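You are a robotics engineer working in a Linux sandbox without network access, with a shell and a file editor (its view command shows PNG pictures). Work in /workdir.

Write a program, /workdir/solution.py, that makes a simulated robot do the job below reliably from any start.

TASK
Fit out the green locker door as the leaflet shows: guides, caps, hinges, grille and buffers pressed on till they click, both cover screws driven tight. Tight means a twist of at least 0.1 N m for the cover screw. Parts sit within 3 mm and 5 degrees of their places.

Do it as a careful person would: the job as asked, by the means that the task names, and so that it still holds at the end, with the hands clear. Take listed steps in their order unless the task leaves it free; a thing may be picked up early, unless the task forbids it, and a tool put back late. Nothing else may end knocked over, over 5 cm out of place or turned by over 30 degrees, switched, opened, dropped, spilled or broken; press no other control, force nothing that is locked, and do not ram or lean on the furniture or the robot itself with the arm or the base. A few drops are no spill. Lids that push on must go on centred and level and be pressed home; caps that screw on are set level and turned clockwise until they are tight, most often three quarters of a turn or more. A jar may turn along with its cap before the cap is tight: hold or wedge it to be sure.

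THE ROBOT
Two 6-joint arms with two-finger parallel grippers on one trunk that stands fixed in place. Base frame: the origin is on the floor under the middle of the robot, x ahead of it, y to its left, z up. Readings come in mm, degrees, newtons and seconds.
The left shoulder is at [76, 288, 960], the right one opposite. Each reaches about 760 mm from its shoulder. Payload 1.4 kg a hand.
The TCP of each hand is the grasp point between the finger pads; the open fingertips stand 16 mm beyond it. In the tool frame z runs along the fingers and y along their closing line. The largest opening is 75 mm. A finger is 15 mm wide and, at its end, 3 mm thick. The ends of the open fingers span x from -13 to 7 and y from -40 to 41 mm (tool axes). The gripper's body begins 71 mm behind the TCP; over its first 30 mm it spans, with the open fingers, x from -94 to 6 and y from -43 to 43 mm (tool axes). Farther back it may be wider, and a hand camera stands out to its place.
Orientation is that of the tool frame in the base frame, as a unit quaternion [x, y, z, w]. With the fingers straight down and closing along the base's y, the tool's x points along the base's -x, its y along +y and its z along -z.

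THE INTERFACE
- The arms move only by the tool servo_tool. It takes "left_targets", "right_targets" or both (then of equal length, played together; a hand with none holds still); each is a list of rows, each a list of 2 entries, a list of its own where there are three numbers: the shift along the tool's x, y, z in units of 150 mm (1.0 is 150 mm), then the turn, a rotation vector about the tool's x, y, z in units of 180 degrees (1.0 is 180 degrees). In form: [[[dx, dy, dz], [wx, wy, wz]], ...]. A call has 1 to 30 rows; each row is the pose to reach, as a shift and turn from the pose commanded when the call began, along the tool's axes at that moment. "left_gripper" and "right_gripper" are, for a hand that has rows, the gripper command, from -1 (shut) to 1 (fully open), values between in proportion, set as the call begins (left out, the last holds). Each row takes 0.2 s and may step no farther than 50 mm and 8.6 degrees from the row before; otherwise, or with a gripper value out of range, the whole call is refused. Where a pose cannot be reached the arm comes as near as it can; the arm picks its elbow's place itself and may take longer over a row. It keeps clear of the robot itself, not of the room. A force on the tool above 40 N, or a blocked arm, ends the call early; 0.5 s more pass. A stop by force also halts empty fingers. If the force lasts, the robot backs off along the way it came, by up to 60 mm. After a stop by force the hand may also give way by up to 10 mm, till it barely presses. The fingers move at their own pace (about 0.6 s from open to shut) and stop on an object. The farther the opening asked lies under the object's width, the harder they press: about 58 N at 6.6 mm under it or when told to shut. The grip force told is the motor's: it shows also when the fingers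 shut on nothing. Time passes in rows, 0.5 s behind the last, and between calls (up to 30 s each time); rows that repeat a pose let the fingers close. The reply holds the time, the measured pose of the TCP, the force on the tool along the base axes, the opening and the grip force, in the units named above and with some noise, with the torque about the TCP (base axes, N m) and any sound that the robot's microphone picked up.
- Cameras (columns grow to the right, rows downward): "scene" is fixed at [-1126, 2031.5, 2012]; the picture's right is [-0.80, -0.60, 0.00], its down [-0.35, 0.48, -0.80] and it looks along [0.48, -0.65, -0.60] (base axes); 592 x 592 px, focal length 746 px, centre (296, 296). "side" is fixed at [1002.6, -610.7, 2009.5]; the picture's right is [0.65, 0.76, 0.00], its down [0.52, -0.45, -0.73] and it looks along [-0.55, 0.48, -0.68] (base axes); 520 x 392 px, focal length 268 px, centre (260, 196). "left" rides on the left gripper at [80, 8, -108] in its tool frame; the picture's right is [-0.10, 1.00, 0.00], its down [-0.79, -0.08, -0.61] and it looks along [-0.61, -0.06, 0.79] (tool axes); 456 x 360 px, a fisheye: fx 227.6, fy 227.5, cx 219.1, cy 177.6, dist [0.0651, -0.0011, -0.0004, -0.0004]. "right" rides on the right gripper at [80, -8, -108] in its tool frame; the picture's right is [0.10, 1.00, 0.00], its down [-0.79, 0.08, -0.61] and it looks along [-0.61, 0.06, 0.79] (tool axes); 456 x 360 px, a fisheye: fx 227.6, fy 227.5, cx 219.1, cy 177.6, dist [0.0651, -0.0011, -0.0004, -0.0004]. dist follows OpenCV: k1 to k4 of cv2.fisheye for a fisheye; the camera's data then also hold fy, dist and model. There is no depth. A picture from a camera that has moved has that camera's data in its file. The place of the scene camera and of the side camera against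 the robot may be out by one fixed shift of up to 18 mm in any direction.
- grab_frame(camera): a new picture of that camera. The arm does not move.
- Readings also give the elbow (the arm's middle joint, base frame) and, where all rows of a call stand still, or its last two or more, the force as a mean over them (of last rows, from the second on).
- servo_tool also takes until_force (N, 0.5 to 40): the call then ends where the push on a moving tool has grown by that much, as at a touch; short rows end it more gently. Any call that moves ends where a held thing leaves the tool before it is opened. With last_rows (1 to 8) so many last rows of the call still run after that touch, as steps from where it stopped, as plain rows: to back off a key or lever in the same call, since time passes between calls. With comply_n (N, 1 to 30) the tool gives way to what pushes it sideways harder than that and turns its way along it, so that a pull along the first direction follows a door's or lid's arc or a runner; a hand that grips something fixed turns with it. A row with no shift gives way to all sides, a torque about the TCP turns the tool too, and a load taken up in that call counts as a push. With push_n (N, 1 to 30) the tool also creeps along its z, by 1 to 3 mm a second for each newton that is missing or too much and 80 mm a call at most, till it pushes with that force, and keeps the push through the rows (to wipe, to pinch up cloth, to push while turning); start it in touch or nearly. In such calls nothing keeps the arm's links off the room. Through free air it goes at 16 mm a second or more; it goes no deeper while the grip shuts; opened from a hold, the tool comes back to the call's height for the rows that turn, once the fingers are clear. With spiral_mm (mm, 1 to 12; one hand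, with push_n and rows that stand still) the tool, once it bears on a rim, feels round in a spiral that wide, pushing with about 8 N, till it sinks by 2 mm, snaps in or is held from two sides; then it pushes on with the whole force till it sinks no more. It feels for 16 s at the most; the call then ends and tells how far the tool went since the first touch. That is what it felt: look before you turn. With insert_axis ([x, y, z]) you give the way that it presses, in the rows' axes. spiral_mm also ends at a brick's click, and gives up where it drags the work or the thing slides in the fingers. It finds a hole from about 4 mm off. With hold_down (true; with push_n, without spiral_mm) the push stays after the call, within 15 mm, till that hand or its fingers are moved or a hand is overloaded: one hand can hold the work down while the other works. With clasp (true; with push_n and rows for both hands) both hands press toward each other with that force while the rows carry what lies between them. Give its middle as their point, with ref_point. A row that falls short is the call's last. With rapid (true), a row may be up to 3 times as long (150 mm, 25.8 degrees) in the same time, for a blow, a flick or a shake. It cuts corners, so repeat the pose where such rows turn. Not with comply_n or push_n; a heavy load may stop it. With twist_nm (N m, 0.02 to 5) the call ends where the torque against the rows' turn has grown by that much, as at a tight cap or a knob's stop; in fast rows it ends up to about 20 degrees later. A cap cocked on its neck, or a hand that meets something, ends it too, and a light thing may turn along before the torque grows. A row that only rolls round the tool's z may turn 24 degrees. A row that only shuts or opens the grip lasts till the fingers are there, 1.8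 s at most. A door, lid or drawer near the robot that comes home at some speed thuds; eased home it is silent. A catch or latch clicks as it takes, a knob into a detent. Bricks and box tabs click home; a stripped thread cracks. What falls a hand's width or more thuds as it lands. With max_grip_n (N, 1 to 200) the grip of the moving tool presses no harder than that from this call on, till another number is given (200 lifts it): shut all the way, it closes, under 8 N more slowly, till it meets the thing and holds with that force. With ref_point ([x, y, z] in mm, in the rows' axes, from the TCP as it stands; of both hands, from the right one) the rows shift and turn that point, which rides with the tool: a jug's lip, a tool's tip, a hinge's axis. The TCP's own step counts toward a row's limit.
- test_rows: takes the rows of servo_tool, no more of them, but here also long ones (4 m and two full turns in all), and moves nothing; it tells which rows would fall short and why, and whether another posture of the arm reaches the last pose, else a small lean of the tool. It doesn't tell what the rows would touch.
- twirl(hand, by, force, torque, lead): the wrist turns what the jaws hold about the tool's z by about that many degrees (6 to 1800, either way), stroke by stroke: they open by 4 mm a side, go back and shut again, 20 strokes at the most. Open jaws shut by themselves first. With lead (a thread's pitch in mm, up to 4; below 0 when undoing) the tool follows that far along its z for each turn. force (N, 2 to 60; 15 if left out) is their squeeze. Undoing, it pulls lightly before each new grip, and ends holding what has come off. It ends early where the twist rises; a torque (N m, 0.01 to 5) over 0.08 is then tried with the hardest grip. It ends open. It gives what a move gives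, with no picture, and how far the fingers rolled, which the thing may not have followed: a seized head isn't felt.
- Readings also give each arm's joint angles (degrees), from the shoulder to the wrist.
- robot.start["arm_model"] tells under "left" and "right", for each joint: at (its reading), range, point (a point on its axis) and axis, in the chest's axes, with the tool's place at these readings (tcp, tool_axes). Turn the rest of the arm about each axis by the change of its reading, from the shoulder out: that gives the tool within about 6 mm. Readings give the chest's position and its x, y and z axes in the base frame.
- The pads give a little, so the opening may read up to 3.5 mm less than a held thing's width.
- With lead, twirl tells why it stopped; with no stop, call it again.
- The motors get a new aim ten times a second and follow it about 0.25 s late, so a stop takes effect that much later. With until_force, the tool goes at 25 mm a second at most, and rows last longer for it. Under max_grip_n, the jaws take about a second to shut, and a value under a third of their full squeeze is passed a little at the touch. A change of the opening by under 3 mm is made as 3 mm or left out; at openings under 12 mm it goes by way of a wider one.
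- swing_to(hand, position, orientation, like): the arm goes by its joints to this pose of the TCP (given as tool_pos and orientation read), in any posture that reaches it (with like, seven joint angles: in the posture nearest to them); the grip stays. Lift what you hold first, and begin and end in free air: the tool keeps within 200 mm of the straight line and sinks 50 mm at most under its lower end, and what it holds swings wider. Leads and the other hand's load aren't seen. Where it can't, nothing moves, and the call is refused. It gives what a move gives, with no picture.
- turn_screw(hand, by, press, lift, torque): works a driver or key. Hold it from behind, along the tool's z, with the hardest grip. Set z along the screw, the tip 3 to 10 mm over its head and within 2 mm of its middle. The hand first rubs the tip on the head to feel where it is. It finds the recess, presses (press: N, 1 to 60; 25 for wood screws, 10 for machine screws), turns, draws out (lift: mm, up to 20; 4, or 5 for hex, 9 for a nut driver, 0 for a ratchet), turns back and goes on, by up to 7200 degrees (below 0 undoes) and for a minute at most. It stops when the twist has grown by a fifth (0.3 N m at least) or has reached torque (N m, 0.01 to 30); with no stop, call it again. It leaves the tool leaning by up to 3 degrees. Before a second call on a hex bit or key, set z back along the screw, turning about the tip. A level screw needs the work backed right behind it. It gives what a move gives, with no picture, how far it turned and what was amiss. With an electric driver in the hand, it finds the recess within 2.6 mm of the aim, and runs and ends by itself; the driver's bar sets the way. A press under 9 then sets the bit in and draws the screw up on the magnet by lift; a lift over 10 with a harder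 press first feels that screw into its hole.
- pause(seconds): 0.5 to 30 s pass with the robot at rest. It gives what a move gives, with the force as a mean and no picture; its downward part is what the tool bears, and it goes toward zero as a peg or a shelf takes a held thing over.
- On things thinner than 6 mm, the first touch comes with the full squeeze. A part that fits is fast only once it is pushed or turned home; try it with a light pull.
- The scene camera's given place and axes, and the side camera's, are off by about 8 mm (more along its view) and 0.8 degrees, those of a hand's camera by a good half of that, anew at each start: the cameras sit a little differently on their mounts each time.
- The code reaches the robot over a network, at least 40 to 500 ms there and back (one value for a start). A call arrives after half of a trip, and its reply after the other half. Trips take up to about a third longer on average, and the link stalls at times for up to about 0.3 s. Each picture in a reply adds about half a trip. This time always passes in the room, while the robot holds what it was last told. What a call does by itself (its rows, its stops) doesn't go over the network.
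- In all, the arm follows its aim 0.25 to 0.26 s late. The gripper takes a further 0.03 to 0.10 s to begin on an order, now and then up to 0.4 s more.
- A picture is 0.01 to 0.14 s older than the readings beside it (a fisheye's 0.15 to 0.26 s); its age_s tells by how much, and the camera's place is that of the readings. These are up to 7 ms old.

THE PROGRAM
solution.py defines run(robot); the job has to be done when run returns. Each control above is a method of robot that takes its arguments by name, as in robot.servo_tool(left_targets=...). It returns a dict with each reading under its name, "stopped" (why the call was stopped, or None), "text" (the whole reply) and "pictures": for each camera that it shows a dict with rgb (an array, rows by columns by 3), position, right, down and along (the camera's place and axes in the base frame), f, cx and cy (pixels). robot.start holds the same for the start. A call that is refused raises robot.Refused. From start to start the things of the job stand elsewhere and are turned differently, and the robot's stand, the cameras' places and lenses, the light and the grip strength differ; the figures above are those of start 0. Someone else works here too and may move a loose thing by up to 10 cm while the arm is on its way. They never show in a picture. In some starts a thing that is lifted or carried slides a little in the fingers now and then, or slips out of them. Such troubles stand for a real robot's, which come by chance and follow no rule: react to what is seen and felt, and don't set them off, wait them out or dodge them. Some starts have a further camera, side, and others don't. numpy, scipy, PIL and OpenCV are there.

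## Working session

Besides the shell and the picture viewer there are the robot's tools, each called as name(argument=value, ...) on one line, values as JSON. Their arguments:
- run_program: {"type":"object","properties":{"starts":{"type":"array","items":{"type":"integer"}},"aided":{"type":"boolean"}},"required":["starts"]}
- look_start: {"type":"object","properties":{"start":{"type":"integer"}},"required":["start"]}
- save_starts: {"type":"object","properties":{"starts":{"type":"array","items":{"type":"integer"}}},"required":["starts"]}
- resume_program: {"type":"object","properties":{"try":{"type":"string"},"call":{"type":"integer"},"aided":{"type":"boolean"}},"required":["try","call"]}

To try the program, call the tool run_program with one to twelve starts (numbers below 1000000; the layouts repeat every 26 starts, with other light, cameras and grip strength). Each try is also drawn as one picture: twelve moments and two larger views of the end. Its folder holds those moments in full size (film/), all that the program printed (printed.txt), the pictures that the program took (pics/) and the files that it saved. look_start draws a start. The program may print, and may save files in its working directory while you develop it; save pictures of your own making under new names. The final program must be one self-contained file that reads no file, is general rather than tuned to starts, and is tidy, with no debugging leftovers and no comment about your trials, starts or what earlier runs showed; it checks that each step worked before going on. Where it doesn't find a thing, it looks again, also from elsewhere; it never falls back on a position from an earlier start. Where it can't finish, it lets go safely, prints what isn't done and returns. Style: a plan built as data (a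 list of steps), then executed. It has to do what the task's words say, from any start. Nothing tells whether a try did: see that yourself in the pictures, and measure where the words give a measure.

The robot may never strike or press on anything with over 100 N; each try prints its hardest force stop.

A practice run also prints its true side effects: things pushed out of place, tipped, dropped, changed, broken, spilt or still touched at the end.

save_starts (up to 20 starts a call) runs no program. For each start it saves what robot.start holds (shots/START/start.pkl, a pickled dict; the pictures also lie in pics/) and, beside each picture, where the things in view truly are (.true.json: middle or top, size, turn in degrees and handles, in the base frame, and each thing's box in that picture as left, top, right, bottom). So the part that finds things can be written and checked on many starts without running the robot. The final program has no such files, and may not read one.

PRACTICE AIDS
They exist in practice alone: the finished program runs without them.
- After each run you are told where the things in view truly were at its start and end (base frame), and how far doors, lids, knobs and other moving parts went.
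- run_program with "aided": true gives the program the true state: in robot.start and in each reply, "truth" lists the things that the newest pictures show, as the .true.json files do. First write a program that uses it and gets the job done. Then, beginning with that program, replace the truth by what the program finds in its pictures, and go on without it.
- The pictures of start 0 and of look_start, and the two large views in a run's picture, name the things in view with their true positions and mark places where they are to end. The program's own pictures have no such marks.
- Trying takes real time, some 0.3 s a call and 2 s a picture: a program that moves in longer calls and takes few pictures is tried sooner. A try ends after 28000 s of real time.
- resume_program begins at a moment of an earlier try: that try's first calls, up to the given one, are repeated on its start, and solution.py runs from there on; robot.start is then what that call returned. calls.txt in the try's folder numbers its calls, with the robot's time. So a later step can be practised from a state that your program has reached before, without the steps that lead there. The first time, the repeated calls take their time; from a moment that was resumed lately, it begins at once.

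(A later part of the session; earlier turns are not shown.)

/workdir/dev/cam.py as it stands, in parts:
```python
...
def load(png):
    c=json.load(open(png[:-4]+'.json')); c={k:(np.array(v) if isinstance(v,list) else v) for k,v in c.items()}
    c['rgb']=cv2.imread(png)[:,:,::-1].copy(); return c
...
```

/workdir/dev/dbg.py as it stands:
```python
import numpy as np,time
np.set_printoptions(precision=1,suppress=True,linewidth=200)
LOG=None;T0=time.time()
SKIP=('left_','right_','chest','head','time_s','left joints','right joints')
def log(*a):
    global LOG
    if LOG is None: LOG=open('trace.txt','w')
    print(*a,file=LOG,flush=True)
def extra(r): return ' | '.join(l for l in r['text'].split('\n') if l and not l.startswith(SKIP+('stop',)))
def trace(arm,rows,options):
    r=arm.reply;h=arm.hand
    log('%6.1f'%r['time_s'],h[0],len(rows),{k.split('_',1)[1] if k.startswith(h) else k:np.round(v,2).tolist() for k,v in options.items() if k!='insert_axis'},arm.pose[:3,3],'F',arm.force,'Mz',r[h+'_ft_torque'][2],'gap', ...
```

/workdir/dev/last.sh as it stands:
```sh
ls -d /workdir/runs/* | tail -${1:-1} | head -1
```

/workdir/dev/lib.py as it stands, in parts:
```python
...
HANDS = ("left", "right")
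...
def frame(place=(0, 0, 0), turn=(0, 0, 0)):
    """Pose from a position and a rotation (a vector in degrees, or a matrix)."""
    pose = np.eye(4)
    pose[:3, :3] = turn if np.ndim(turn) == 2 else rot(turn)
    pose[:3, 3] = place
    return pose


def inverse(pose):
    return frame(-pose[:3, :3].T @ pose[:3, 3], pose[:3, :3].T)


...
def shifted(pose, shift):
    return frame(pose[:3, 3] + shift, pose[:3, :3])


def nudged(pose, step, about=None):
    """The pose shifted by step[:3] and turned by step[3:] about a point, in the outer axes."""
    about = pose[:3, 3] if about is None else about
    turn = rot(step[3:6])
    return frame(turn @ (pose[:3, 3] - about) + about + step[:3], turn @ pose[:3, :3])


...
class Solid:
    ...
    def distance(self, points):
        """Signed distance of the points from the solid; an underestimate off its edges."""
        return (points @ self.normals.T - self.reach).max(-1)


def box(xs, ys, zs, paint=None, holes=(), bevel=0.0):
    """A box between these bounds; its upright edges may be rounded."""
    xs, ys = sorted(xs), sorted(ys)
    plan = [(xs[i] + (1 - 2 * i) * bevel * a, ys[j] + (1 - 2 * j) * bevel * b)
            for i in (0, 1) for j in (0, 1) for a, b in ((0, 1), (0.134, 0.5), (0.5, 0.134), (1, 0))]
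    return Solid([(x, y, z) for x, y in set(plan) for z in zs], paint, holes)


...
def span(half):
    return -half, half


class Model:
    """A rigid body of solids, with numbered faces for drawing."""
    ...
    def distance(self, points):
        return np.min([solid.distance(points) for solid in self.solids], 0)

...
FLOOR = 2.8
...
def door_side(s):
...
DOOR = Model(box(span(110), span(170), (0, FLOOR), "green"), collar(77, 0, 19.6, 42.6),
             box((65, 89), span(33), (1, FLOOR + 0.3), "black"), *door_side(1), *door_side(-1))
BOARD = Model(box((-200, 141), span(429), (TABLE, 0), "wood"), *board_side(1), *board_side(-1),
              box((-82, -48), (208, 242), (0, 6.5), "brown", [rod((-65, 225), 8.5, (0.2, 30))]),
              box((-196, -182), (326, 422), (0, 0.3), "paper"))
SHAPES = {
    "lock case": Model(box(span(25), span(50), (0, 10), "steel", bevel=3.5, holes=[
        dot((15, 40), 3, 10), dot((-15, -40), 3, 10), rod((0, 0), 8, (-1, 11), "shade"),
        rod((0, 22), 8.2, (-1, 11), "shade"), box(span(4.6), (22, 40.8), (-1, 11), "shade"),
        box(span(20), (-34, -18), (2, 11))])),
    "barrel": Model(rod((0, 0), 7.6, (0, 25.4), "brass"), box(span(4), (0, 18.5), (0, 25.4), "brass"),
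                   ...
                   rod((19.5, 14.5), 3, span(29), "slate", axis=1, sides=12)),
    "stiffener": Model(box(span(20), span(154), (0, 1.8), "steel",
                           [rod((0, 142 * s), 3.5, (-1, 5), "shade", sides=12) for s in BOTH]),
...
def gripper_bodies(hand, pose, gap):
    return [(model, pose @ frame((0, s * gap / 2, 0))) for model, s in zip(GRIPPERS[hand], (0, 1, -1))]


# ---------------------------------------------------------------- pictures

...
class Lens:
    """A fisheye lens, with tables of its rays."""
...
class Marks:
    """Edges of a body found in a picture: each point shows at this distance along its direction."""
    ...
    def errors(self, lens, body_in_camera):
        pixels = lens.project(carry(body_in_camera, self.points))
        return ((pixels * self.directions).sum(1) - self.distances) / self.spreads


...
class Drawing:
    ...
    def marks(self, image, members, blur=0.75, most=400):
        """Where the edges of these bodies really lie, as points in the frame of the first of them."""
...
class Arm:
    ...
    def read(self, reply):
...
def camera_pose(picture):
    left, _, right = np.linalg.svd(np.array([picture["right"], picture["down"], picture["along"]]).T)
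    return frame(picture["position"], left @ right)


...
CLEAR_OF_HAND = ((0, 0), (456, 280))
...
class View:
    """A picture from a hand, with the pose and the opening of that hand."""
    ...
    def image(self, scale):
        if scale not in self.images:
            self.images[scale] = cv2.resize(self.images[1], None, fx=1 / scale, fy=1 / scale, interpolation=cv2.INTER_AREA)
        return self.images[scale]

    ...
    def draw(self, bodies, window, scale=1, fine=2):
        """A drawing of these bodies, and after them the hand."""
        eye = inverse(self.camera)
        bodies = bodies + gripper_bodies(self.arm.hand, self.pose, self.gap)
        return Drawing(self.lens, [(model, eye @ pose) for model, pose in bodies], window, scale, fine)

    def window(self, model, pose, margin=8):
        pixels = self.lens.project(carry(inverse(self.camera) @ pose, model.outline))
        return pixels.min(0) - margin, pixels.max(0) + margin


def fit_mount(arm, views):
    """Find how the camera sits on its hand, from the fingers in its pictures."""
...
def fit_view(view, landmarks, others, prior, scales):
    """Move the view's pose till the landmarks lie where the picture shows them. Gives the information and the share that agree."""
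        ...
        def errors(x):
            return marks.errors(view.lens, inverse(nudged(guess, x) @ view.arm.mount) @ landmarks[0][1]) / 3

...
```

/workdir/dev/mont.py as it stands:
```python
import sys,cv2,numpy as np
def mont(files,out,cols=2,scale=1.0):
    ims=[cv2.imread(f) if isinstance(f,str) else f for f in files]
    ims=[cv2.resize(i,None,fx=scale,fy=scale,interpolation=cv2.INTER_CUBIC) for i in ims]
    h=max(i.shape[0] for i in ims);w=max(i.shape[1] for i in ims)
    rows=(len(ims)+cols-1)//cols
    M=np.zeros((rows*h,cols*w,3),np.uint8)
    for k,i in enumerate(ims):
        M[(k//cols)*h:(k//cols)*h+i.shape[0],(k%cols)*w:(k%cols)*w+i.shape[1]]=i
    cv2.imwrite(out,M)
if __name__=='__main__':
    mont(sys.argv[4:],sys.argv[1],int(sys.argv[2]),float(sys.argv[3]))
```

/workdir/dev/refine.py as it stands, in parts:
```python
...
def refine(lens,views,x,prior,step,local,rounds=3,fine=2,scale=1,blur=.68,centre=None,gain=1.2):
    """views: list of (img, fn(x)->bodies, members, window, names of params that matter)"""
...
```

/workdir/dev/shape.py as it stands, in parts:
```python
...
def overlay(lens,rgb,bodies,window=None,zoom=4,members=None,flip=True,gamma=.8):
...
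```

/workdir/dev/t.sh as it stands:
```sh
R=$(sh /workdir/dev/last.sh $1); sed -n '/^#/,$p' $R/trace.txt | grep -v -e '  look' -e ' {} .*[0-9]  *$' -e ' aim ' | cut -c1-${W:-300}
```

```bash
cd /workdir && W=260 sh dev/t.sh | grep -v -e "'gripper': [-0-9.]*} .* 0\.[0-9]  *$" -e "max_grip" | sed 's/array//g; s/np.float64//g; s/stopped in row//'; R=$(sh dev/last.sh); cd dev; python mont.py ../v/a.png 4 0.8 $R/o*.png
```

```text
# views
[]
[]
[]
[]
   fit cover screw [-54.9 -68.2  28.3] [ 0.1 -0.2 -0.1  0.1 -0.  -0.1]
[(([-170., -264.,    4.]), [11.0, 11.0, 18.0], 101.0, 78)]
   lower [0.9 0.1 0.3 0.2 0.2] [-0.1 -0.2  0.2  0.1  0.2 -0.1]
 445.4 r 23 {'twist_nm': 0.15} [-49.8 -67.2  52.8] F [ 8.1  2.7 -1.3] Mz 0.11 gap 9.7 27.8  
stroke 0 True [ 5.2  0.8 -1.7  0.  -1.1  0.2]
   fit cover screw [-54.1 -67.6  28.4] [ 0.8  0.6  0.1 -0.1  0.1 -0. ]
[(([-170., -264.,    4.]), [11.0, 11.0, 18.0], 101.0, 78)] [(([-46.,   0.,  20.]), [153.0, 56.0, 33.0], 81.0, 0)]
back [-1.9 -1.2 -1.1]
 463.6 r 23 {'twist_nm': 0.15} [-51.8 -66.4  54.2] F [ 7.   2.8 -0.2] Mz 0.1 gap 9.7 28.9  
stroke 1 True [ 3.2  1.6 -0.3  0.3 -0.6 -0.1]
   fit cover screw [-54.  -67.7  28.4] [ 0.1 -0.1 -0.   0.   0.   0. ]
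[(([-170., -264.,    4.]), [11.0, 11.0, 18.0], 101.0, 78)] [(([-46.,   0.,  20.]), [153.0, 56.0, 33.0], 81.0, 0)]
back [-0.9 -0.4  0.8]
 483.0 r 23 {'twist_nm': 0.15} [-52.1 -67.   55.3] F [6.  1.8 1.1] Mz 0.01 gap 9.4 29.5  
stroke 2 True [ 2.9  1.   0.8  0.5 -0.4  0.2]
   fit cover screw [-52.5 -67.5  29. ] [1.5 0.1 0.6 0.  0.3 0. ]
[(([-170., -264.,    4.]), [11.0, 11.0, 18.0], 101.0, 78)] [(([-46.,   0.,  20.]), [153.0, 56.0, 33.0], 81.0, 0)]
back [0.3 1.  0.1]
 499.9 r 23 {'twist_nm': 0.15} [-51.2 -68.4  54.6] F [9.1 1.7 0.4] Mz 0.06 gap 9.7 29.3  
stroke 3 True [ 3.8 -0.4  0.1 -0.3 -0.9 -0.1]
   fit cover screw [-51.5 -67.5  29.5] [ 1.   0.1  0.5 -0.   0.  -0. ]
[(([-170., -264.,    4.]), [11.0, 11.0, 18.0], 101.0, 78)] [(([-46.,   0.,  20.]), [153.0, 56.0, 33.0], 81.0, 0)]
back [-1.1 -0.1 -0.7]
 518.0 r 23 {'twist_nm': 0.15} [-52.1 -68.1  54.1] F [7.3 2.6 0.1] Mz 0.06 gap 9.7 26.1  
stroke 4 True [ 2.9 -0.1 -0.4  0.1 -0.8  0. ]
   fit cover screw [-52.2 -67.7  29.4] [-0.7 -0.2 -0.1  0.  -0.1 -0. ]
[(([-170., -264.,    4.]), [11.0, 11.0, 18.0], 101.0, 78)] [(([-46.,   0.,  20.]), [153.0, 56.0, 33.0], 81.0, 0)]
back [-0.3  0.4  0. ]
 534.1 r 23 {'twist_nm': 0.15} [-52.  -68.7  54.5] F [7.8 1.4 1.5] Mz 0.1 gap 9.7 28.4  
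stroke 5 True [ 3.  -0.7 -0.   0.  -0.9 -0.3]
   fit cover screw [-52.9 -68.1  29.2] [-0.7 -0.4 -0.2 -0.  -0.1  0. ]
[(([-170., -264.,    4.]), [11.0, 11.0, 18.0], 101.0, 78)] [(([-46.,   0.,  20.]), [153.0, 56.0, 33.0], 81.0, 0)]
back [-1.4 -0.9 -0.8]
 552.0 r 23 {'twist_nm': 0.15} [-53.3 -66.9  54.2] F [8.9 1.5 0.7] Mz 0.09 gap 9.9 26.5  
stroke 6 True [ 1.7  1.1 -0.3  0.2 -0.4 -0.3]
   fit cover screw [-53.4 -67.8  28.9] [-0.5  0.3 -0.3 -0.  -0.2 -0. ]
[(([-170., -264.,    4.]), [11.0, 11.0, 18.0], 101.0, 78)] [(([-46.,   0.,  20.]), [153.0, 56.0, 33.0], 81.0, 0)]
back [-0.1 -0.2  0. ]
 568.4 r 23 {'twist_nm': 0.15} [-52.3 -68.5  54.8] F [7.6 2.1 2. ] Mz 0.06 gap 9.7 27.4  
stroke 7 True [ 2.7 -0.5  0.3  0.4 -0.4  0.2]
   fit cover screw [-53.2 -67.5  28.9] [ 0.2  0.3  0.  -0.1  0.1  0. ]
[(([-170., -264.,    4.]), [11.0, 11.0, 18.0], 101.0, 78)] [(([-46.,   0.,  20.]), [153.0, 56.0, 33.0], 81.0, 0)]
back [0.4 0.4 0.4]
 587.2 r 23 {'twist_nm': 0.15} [-53.1 -67.6  54. ] F [6.8 2.2 0.4] Mz 0.09 gap 9.4 29.5  
stroke 8 True [ 1.9  0.4 -0.5  0.2 -0.4 -0.2]
   fit cover screw [-53.1 -67.   28.8] [ 0.   0.5 -0.1  0.   0.  -0. ]
[(([-170., -264.,    4.]), [11.0, 11.0, 18.0], 101.0, 78)] [(([-46.,   0.,  20.]), [153.0, 56.0, 33.0], 81.0, 0)]
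back [ 0.  -0.3 -0.2]
 603.3 r 23 {'twist_nm': 0.15} [-52.7 -68.1  54.4] F [ 6.8  2.5 -0.2] Mz 0.03 gap 9.7 28.9  
stroke 9 True [ 2.3 -0.1 -0.1  0.  -0.5  0.2]
   fit cover screw [-53.  -66.7  28.8] [ 0.1  0.3  0.  -0.  -0.  -0. ]
[(([-170., -264.,    4.]), [11.0, 11.0, 18.0], 101.0, 78)] [(([-46.,   0.,  20.]), [153.0, 56.0, 33.0], 81.0, 0)]
back [1.4 0.8 0.8]
 622.6 r 23 {'twist_nm': 0.15} [-53.3 -67.7  53.5] F [ 8.9  2.6 -0.1] Mz 0.07 gap 9.7 27.9  
stroke 10 True [ 1.7  0.3 -1.  -0.2 -0.3  0.1]
   fit cover screw [-53.  -66.5  28.8] [ 0.1  0.3 -0.   0.   0.  -0. ]
[(([-170., -264.,    4.]), [11.0, 11.0, 18.0], 101.0, 78)] [(([-46.,   0.,  20.]), [153.0, 56.0, 33.0], 81.0, 0)]
back [-0.5 -0.1 -0.6]
 638.6 r 23 {'twist_nm': 0.15} [-53.5 -67.9  54. ] F [4.9 2.5 0.2] Mz 0.05 gap 9.7 29.0  
stroke 11 True [ 1.5  0.1 -0.5 -0.  -0.5 -0.1]
   fit cover screw [-52.9 -65.6  28.6] [ 0.1  0.8 -0.2 -0.1  0.   0. ]
[(([-170., -264.,    4.]), [11.0, 11.0, 18.0], 101.0, 78)] [(([-46.,   0.,  20.]), [153.0, 56.0, 33.0], 81.0, 0)]
back [-1.1  0.4 -0.3]
 654.7 r 23 {'twist_nm': 0.15} [-53.6 -68.   54.1] F [ 0.4 -1.2  0.1] Mz 0.08 gap 9.7 28.7  
stroke 12 True [ 1.4 -0.  -0.4  0.  -0.4 -0.2]
   fit cover screw [-52.6 -64.5  28.3] [ 0.3  1.2 -0.3 -0.2  0.   0. ]
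[(([-170., -264.,    4.]), [11.0, 11.0, 18.0], 101.0, 78)] [(([-46.,   0.,  20.]), [153.0, 56.0, 33.0], 81.0, 0)]
back [0.8 1.  1. ]
 673.5 r 23 {'twist_nm': 0.15} [-53.5 -68.5  54. ] F [5.8 2.3 0.3] Mz 0.06 gap 9.4 29.2  
stroke 13 True [ 1.5 -0.5 -0.5  0.1  0.  -0.2]
   fit cover screw [-52.  -64.3  28.5] [ 0.6  0.2  0.3 -0.   0.1  0. ]
[(([-170., -264.,    4.]), [11.0, 11.0, 18.0], 101.0, 78)] [(([-46.,   0.,  20.]), [153.0, 56.0, 33.0], 81.0, 0)]
back [-0.4 -0.2 -0.3]
 690.1 r 23 {'twist_nm': 0.15} [-54.  -67.5  53.6] F [-6.1 -2.2  0.3] Mz -0.23 gap 8.5 51.7  13 (right hand): the torque grew by the amount asked; the commanded pose is now the measured on 
stroke 14 False [ 1.   0.5 -0.9 -0.1 -0.3 63.5]
   fit cover screw [-52.1 -64.4  28.4] [-0.1 -0.1 -0.1  0.   0.  -0. ]
[(([-170., -264.,    4.]), [11.0, 11.0, 18.0], 101.0, 78)] [(([-46.,   0.,  20.]), [153.0, 56.0, 33.0], 81.0, 0)]
back [1.9 0.5 0.8]
 702.6 r 23 {'twist_nm': 0.15} [-54.3 -68.7  54.9] F [5.3 4.6 2.7] Mz -0.14 gap 9.0 50.5  3 (right hand): the torque grew by the amount asked; the commanded pose is now the measured one 
stroke 15 False [  0.7  -0.7   0.4  -0.1   0.3 145.8]
   fit cover screw [-51.6 -64.1  28.6] [ 0.5  0.3  0.2  0.   0.1 -0. ]
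[(([-170., -264.,    4.]), [11.0, 11.0, 18.0], 101.0, 78)] [(([-46.,   0.,  20.]), [153.0, 56.0, 33.0], 81.0, 0)]
back [ 0.1  0.1 -0.7]
```

View /workdir/v/a.png

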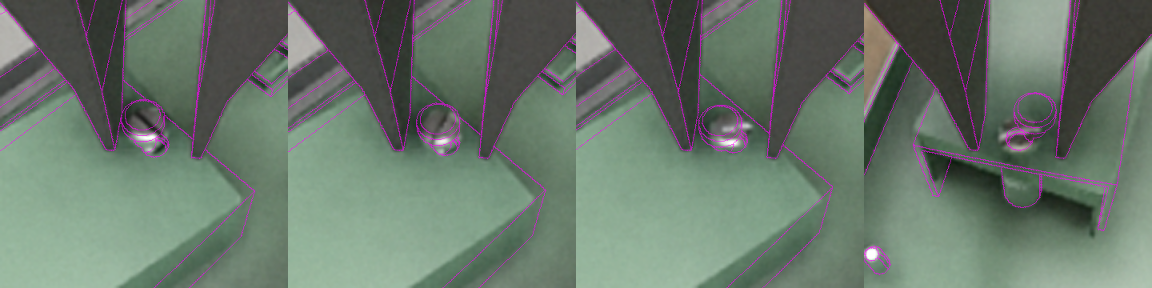

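```bash
cd /workdir
cd dev && cat > g1.py <<'E'
from refine import *
import lib,pickle
from lib import *
from mont import mont
lens=Lens(pickle.load(open('../shots/9/start.pkl','rb'))['pictures']['right'])
V=pickle.load(open('../runs/019_start9/views.pkl','rb'))
def grille(x):
    slots=[box((k*x['s']-x['sw'],k*x['s']+x['sw']),span(x['sl']),(-1,30),'shade') for k in(-1.5,-.5,.5,1.5)]
    return Model(box(span(x['w']),span(x['l']),(0,x['h']),'cream',slots,bevel=1.5))
def framem(x):
    return Model(box(span(110),span(170),(0,FLOOR),'green'),box((x['fx']-x['fw']-x['ft'],x['fx']+x['fw']+x['ft']),span(x['fl']+x['ft']),(1,x['fh']),'green',[box((x['fx']-x['fw'],x['fx']+x['fw']),span(x['fl']),(FLOOR,20))]),box((65,89),span(33),(1,FLOOR+.3),'black'),*door_side(1),*door_side(-1))
pose=lambda x:frame([x['x'],x['y'],x['z']],[x['a'],x['b'],x['c']])
x=dict(w=17.5,l=40,h=16,s=6.8,sw=1.4,sl=33,x=74,y=0,z=8,a=0,b=0,c=0,fx=77,fw=17.7,fl=40.7,ft=1.9,fh=7)
prior=dict(w=2,l=3,h=2,s=1,sw=.5,sl=3,x=9,y=9,z=5,a=5,b=5,c=5,fx=1,fw=2,fl=2,ft=.5,fh=1);step={k:.25 for k in x};step.update(s=.1,sw=.12)
def views():
    out=[]
    for h,T,gap,m,img in V[5:9]:
        eye=inverse(T@m);fn=lambda x,eye=eye,T=T,gap=gap:[(grille(x),eye@pose(x)),(framem(x),eye),(SHAPES['stiffener'],eye@frame((22,0,FLOOR)))]+[(a,eye@b) for a,b in gripper_bodies('right',T,gap)]
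        out.append((img.astype(np.float32),fn,[0,1],window(lens,grille(x),eye@pose(x),16),list(x)))
    return out
for sc,r in((2,5),(1,6)): sd=refine(lens,views(),x,prior,step,None,r,scale=sc)
print({k:round(v,1) for k,v in x.items()})
mont([overlay(lens,v[0],v[1](x),v[3],3) for v in views()],'../v/a.png',4)
E
python g1.py | tail -2
```

```text
round 5 logvar 4.194 step 0.19
{'w': 17.4, 'l': 39.6, 'h': 14.4, 's': 6.6, 'sw': 1.3, 'sl': 33.4, 'x': 74.0, 'y': 1.9, 'z': 9.7, 'a': 4.1, 'b': 0.4, 'c': 0.1, 'fx': 75.5, 'fw': 18.3, 'fl': 42.1, 'ft': 1.8, 'fh': 9.1}
```

View /workdir/v/a.png

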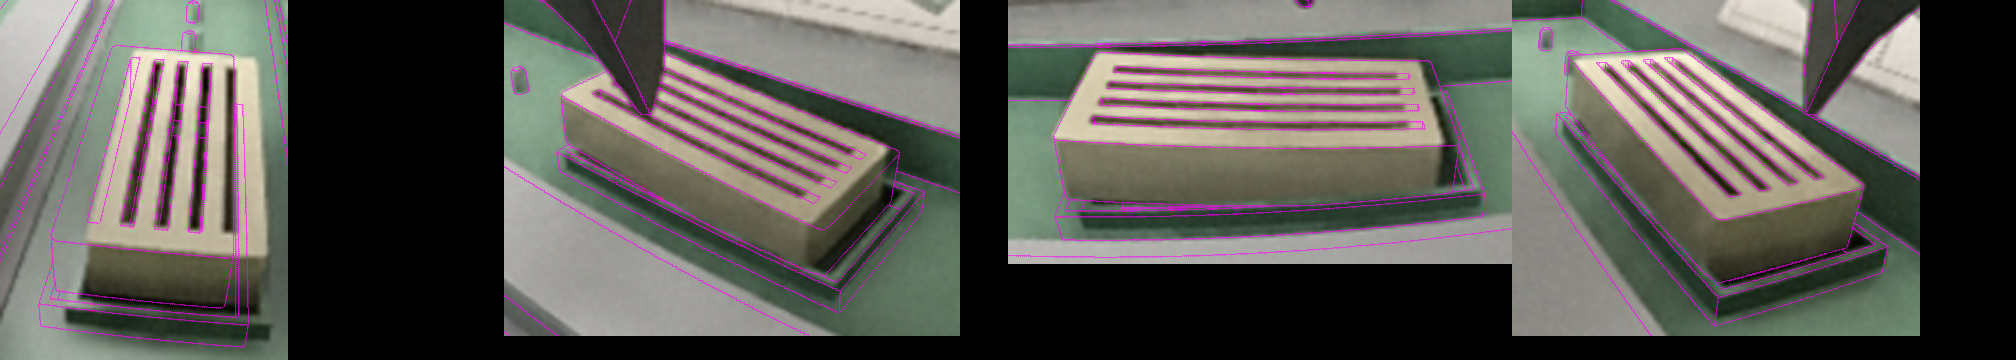

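```bash
cd /workdir && grep -e ' cal ' -e '  look' runs/019_start9/trace.txt | head -10; cd dev && python - <<'E'
s=open('g1.py').read()
s=s.replace("def views():","""for k in range(4):
    for i in range(6): n='c%d_%d'%(k,i);x[n]=0.;prior[n]=5 if i<3 else 1;step[n]=.25 if i<3 else .08
def views():""").replace("for h,T,gap,m,img in V[5:9]:","for k,(h,T,gap,m,img) in enumerate(V[5:9]):")
s=s.replace("eye=inverse(T@m);fn=lambda x,eye=eye,T=T,gap=gap:[(grille(x),eye@pose(x)),(framem(x),eye),(SHAPES['stiffener'],eye@frame((22,0,FLOOR)))]+[(a,eye@b) for a,b in gripper_bodies('right',T,gap)]",
"""E=lambda x,k=k,T=T,m=m:inverse(nudged(T,np.array([x['c%d_%d'%(k,i)] for i in range(6)]))@m)
        fn=lambda x,E=E,m=m,gap=gap:[(grille(x),E(x)@pose(x)),(framem(x),E(x)),(SHAPES['stiffener'],E(x)@frame((22.5,0.5,FLOOR))),(SHAPES['lock cover'],E(x)@frame((-47,0,3.3),(0,0,-7)))]+[(a,inverse(m)@b) for a,b in gripper_bodies('right',np.eye(4),gap)];eye=E(x)""")
s=s.replace("[0,1],window(lens,grille(x),eye@pose(x),16),list(x))","[0,1,2],((40,10),(420,220)),[n for n in x if '_' not in n or n.startswith('c%d_'%k)])").replace("((2,5),(1,6))","((4,4),(2,4),(1,5))").replace("v[1](x),v[3],3)","v[1](x),((110,50),(330,200)),2)").replace("'../v/a.png',4","'../v/a.png',4")
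open('g1.py','w').write(s)
E
time python g1.py | tail -2
```

```text
   cal [ 4.3 -4.7 -4.  -1.1  0.8  1.5] ok 0.61
   cal [-0.2 -1.3 -1.5 -0.1  0.1 -0.3] ok 0.61
   cal [ 1.   0.8 -0.3 -0.3  1.  -0.3] ok 0.58
   cal [-0.7  0.5  2.3  0.2 -0.4  0.2] ok 0.57
   cal [-4.7 -4.   0.4  0.1  0.9 -0.1] ok 0.58
   look [-0.4  1.  -0.3  0.2  0.8  0.4] ok 0.59
   look [-1.8 -0.9 -0.7  0.2  0.5 -0. ] ok 0.56
   look [-1.9 -3.2 -0.9 -0.4  0.6 -0.4] ok 0.40
   look [0.5 0.8 0.2 0.1 0.  0. ] ok 0.46
   look [-1.8  0.2  2.5 -0.1  0.2  0.1] ok 0.66
round 4 logvar 3.647 step 0.11
{'w': 17.7, 'l': 39.6, 'h': 16.4, 's': 6.8, 'sw': 1.3, 'sl': 33.3, 'x': 74.7, 'y': 5.3, 'z': 6.2, 'a': 3.8, 'b': -0.5, 'c': -0.3, 'fx': 75.7, 'fw': 18.5, 'fl': 39.8, 'ft': 1.9, 'fh': 7.9, 'c0_0': 0.1, 'c0_1': 4.2, 'c0_2': -2.6, 'c0_3': 0.4, 'c0_4': -0.3, 'c0_5': -0.6, 'c1_0': -2.4, 'c1_1': -0.7, 'c1_2': 0.5, 'c1_3': -0.1, 'c1_4': -0.5, 'c1_5': -0.1, 'c2_0': -4.4, 'c2_1': 0.8, 'c2_2': 1.0, 'c2_3': 0.4, 'c2_4': -0.5, 'c2_5': 0.5, 'c3_0': -1.4, 'c3_1': 2.0, 'c3_2': -0.8, 'c3_3': 0.1, 'c3_4': -0.7, 'c3_5': 0.3}
real	1m12.791s
user	2m17.097s
sys	0m1.023s
```

View /workdir/v/a.png

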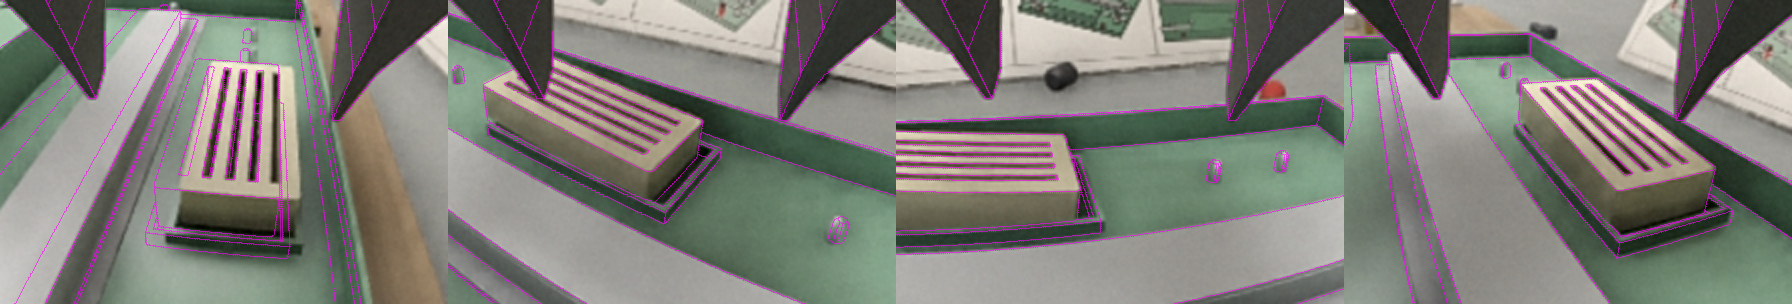

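```bash
cd /workdir/dev && cut -c1-200 l1.py | head -30; python - <<'E'
import pickle
L=pickle.load(open('l1.pkl','rb'));print(type(L),len(L));k=list(L)[0] if isinstance(L,dict) else 0;print(k,type(L[k]),len(L[k]));x=L[k];print([ (type(a),getattr(a,'shape',None)) for a in (x[0] if isinstance(x,list) else x)])
E
```

```text
import os; os.environ['OMP_NUM_THREADS']=os.environ['OPENBLAS_NUM_THREADS']='1'
import sys,pickle,time
from lib import *
from shape import P,overlay,level,mount
from scipy.spatial.transform import Rotation as Rot
from mont import mont
np.set_printoptions(precision=2,suppress=True,linewidth=170)
def campose(c):
    u,_,vt=np.linalg.svd(np.array([c['right'],c['down'],c['along']]).T); return frame(c['position'],u@vt)
def work(s):
    L=pickle.load(open(f'../runs/009_start{s}/log.pkl','rb'));_,c=pickle.load(open(f'../runs/009_start{s}/moves.pkl','rb'))
    out={}
    for h in HANDS:
        V=[P(img=p['pictures'][h]['rgb'].astype(np.float32),q=joint_angles(h,r),gap=r[h+'_finger_gap'],tool=frame(r[h+'_tool_pos'],Rot.from_quat(r[h+'_orientation']).as_matrix())) for r,p in L if h in
        lens=Lens([p for r,p in L if h in p['pictures']][0]['pictures'][h])
        x=np.zeros(6);m0=nudged(mount(h),np.array([0,0,0,0,.6,0]))
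        for sc in(4,4,2,2,1,1):
            ms=[]
            for v in V[::4]:
                m=Drawing(lens,gripper_bodies(h,inverse(nudged(m0,x)),v.gap),((80,130),(390,285)),sc,2).marks(level(v.img,sc),[1,2]);m.points=m.points+[0,v.gap/2,0];ms.append(m)
            x,_=least_squares(lambda x:np.concatenate([m.errors(lens,inverse(nudged(m0,x))) for m in ms])/5,[3.5,3.5,3.5,.3,.3,.3],x)
        mt=nudged(m0,x);hand=gripper_bodies(h,inverse(mt),V[0].gap)
        def fit(v,dq,levels,prior):
            T0=shifted(forward(h,v.q+dq)[0],-c);x=np.zeros(6)
            for sc in levels:
                C=inverse(nudged(T0,x)@mt)
                m=Drawing(lens,[(DOOR,C),(BOARD,C)]+hand,((0,0),(456,280)),sc,2).marks(level(v.img,sc),[0,1])
                f=lambda x:m.errors(lens,inverse(nudged(T0,x)@mt))/2
                x,I=least_squares(f,prior,x)
            return nudged(T0,x),I,np.mean(np.abs(f(x))<.7)
<class 'list'> 4
0 <class 'dict'> 2
[(<class 'str'>, None), (<class 'str'>, None)]
```

```bash
cd /workdir/dev && sed -n 31,50p l1.py | cut -c1-220
```

```text
        dq=np.zeros(6)
        for rnd in range(2):
            R=[fit(v,dq,(8,8,8,4,4,4,2,2,1) if rnd==0 else (4,4,2,2,1,1),[6,6,6,3,3,3] if rnd==0 else [4,4,4,1,1,1]) for v in V]
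            dq,_=least_squares(lambda dq:np.concatenate([offset(shifted(r[0],c),forward(h,v.q+dq)[0])/[2,2,2,.5,.5,.5] for v,r in zip(V,R)]),[3]*6,dq)
        print(s,h,'mount',x,'dq',dq,'good',np.array([r[2] for r in R]).round(1),flush=True)
        out[h]=[(v.q,v.tool,shifted(r[0],c),r[1],r[2]) for v,r in zip(V,R)]
    return out
import multiprocessing as mp
t=time.time()
with mp.get_context('fork').Pool(2) as p: pickle.dump(p.map(work,(9,3,19,1)),open('l1.pkl','wb'))
print(time.time()-t)
```

```bash
cd /workdir/dev && cat > d1.py <<'E'
import os; os.environ['OMP_NUM_THREADS']=os.environ['OPENBLAS_NUM_THREADS']='1'
from lib import *
import pickle,types,multiprocessing as mp
np.set_printoptions(precision=2,suppress=True,linewidth=170)
L1=pickle.load(open('l1.pkl','rb'));S=list(DOOR.solids)+list(BOARD.solids)
C=np.array([(s.corners.min(0)+s.corners.max(0))/2 for s in S]);HI=np.array([s.corners.max(0) for s in S]);LO=np.array([s.corners.min(0) for s in S])
def work(job):
    i,s,h=job
    L=pickle.load(open(f'../runs/009_start{s}/log.pkl','rb'));_,c=pickle.load(open(f'../runs/009_start{s}/moves.pkl','rb'))
    L=[(r,p['pictures'][h]) for r,p in L if h in p['pictures']];r,p=L[0]
    a=types.SimpleNamespace(hand=h,lens=Lens(p),pose=np.eye(4),gap=0,mount=inverse(frame(r[h+'_tool_pos'],Rotation.from_quat(r[h+'_orientation']).as_matrix()))@camera_pose(p));V=[]
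    for (r,p),l in zip(L,L1[i][h]):
        a.pose=shifted(l[2],-np.array(c));a.gap=r[h+'_finger_gap'];V.append(View(a,p))
    fit_mount(a,V[::5]);H=0;g=0
    for v in V:
        B=[(DOOR,np.eye(4)),(BOARD,np.eye(4))];I,ok=fit_view(v,B,[],[3,3,3,1,1,1],(2,1,1))
        if ok<.5: continue
        m=v.draw(B,CLEAR_OF_HAND,1).marks(v.image(1),[0,1],most=800);eye=inverse(v.camera);e=m.errors(v.lens,eye)
        k=np.argmin([np.abs(x.distance(m.points))+(.6 if n in(0,len(DOOR.solids)) else 0) for n,x in enumerate(S)],0)
        def mv(d): return (Marks(m.points+d*.02,m.directions,m.distances,m.spreads).errors(v.lens,eye)-e)/.02
        rel=(m.points-C[k])/((HI-LO)[k]/2);top=np.clip((m.points[:,2]-np.maximum(LO[k,2],0)-1)/2,0,1)*(m.points[:,2]>3.5)
        F=np.stack([mv(X),mv(Y),mv(np.outer(top,Z)),mv(rel*X),mv(rel*Y)],1);J=np.zeros((len(e),len(S),5));J[np.arange(len(e)),k]=F
        J=np.c_[J.reshape(len(e),-1),mv(np.outer((np.abs(m.points[:,2]-FLOOR)<.7)&(k<len(DOOR.solids)),Z))]
        K=np.stack([(m.errors(v.lens,inverse(nudged(v.pose,d*.02)@a.mount))-e)/.02 for d in np.eye(6)],1);w=1/(1+(e/2.5)**2)/4
        A=np.linalg.inv(K.T@(K*w[:,None]));JK=J.T@(K*w[:,None]);H=H+J.T@(J*w[:,None])-JK@A@JK.T;g=g+J.T@(w*e)-JK@A@K.T@(w*e)
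    return H,g
with mp.get_context('fork').Pool(2) as p: R=p.map(work,[(i,s,h) for i,s in enumerate((9,3,19,1)) for h in HANDS])
H=sum(r[0] for r in R);g=sum(r[1] for r in R);pr=np.full((len(S),5),1.0)
for n in range(len(S)):
    if abs(C[n,0]+55)<.1 and abs(abs(C[n,1])-68)<.1: pr[n,:2]=.02
pr[len(DOOR.solids),2]=.01
P=np.linalg.inv(H+np.diag(np.r_[pr.ravel(),1]**-2.));x=-P@g*1.3
for n in range(len(S)): print(n,C[n,:2],HI[n,2].round(1),((HI-LO)[n,:2]/2).round(1),x[n*5:n*5+5].round(1),np.sqrt(np.diag(P))[n*5:n*5+5].max().round(1))
print('floor',x[-1])
E
time python d1.py
```

```text
0 [0. 0.] 2.8 [110. 170.] [-0.  -0.   0.2 -0.2 -0.1] 0.1
1 [77.  0.] 7.0 [19.6 42.6] [-0.8 -0.   0.4  0.9 -0.2] 0.0
2 [77.  0.] 3.1 [12. 33.] [-0.8  0.   0.3  0.4  0.8] 0.1
3 [109.25   0.  ] 19.0 [  0.8 170. ] [-0.4 -0.2  0.2 -0.  -0.4] 0.1
4 [  0.   169.25] 19.0 [110.    0.8] [-0.2 -0.4  0.3 -0.4  0.1] 0.1
5 [-55.  68.] 31.0 [5.9 5.9] [-0.  -0.   0.7  0.1  0.1] 0.0
6 [-55.  68.] 34.0 [5.9 5.9] [ 0.  -0.   0.1 -0.1 -0. ] 0.0
7 [-70. 135.] 7.0 [15.4 10.4] [-0.  -0.1  0.5 -0.   0.1] 0.0
8 [-40.  40.] 15.0 [2.5 2.5] [ 0.9 -0.   0.   0.3  0.2] 0.1
9 [-92. 103.] 13.0 [2.9 2.9] [ 0.1 -0.2  0.1 -0.   0.2] 0.1
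10 [ 22. 142.] 17.0 [2.9 2.9] [-0.1 -0.2  0.5  0.4  0.3] 0.1
11 [77. 92.] 11.0 [2.5 2.5] [-1.1 -0.1  0.4  0.5  0.7] 0.1
12 [ 77. 124.] 11.0 [2.5 2.5] [-1.  -0.1  0.3  0.6  0.7] 0.1
13 [-109.25    0.  ] 19.0 [  0.8 170. ] [ 0.1  0.   0.6  0.  -0.5] 0.1
14 [   0.   -169.25] 19.0 [110.    0.8] [-0.3  0.5  0.5 -0.6  0. ] 0.1
15 [-55. -68.] 31.0 [5.9 5.9] [-0.   0.   0.6  0.2  0.1] 0.0
16 [-55. -68.] 34.0 [5.9 5.9] [-0.   0.   0.  -0.1  0. ] 0.0
17 [ -40. -135.] 7.0 [15.4 10.4] [-0.1  0.   0.6 -0.   0. ] 0.0
18 [-70. -40.] 15.0 [2.5 2.5] [ 0.9  0.1 -0.   0.3  0.2] 0.1
19 [ -92. -103.] 13.0 [2.9 2.9] [ 0.   0.2 -0.  -0.1  0.2] 0.1
20 [  22. -142.] 17.0 [2.9 2.9] [-0.2  0.3  0.4  0.4  0.2] 0.1
21 [ 77. -92.] 11.0 [2.5 2.5] [-1.1  0.2  0.3  0.4  0.3] 0.1
22 [  77. -124.] 11.0 [2.5 2.5] [-1.2  0.3  0.3  0.5  0.3] 0.1
23 [-29.5   0. ] 0.0 [170.5 429. ] [-0.4  0.1  0.  -0.7 -0.7] 0.1
24 [-115.5  158.5] 7.5 [ 4.5 12.5] [ 0.2  0.1  0.3 -0.3 -0.4] 0.1
25 [-103.5  175.5] 7.5 [16.5  4.5] [ 0.2 -0.3  0.2 -0.2 -0.2] 0.1
26 [100.  175.5] 7.5 [14.   4.5] [ 0.2 -0.4  0.1 -0.4  0.1] 0.2
27 [ 60. 370.] 12.0 [ 4.3 36. ] [ 1.3 -0.5  0.2  0.6 -0.2] 0.3
28 [-149. -222.] 12.0 [7.4 7.4] [ 0.8  0.4 -1.2  0.3  0.3] 0.1
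29 [-115.5 -158.5] 7.5 [ 4.5 12.5] [ 0.3 -0.1  0.2 -0.3 -0.5] 0.1
30 [-103.5 -175.5] 7.5 [16.5  4.5] [ 0.4  0.4  0.1 -0.1 -0.2] 0.1
31 [ 100.  -175.5] 7.5 [14.   4.5] [ 0.2  0.4  0.3 -0.4 -0.1] 0.2
32 [-50. 370.] 12.0 [ 4.3 36. ] [ 0.8 -1.1  0.2  0.9 -0.7] 0.3
33 [-149. -272.] 12.0 [7.4 7.4] [ 0.8  0.5 -0.9  0.3  0.2] 0.1
34 [-65. 225.] 6.5 [17. 17.] [-0.2 -0.5  0.3 -0.1 -0.1] 0.1
35 [-189.  374.] 0.3 [ 7. 48.] [-0.2  1.2  0.   0.5  0.8] 1.0
floor -0.009228377334690358
real	0m16.734s
user	0m32.300s
sys	0m0.471s
```

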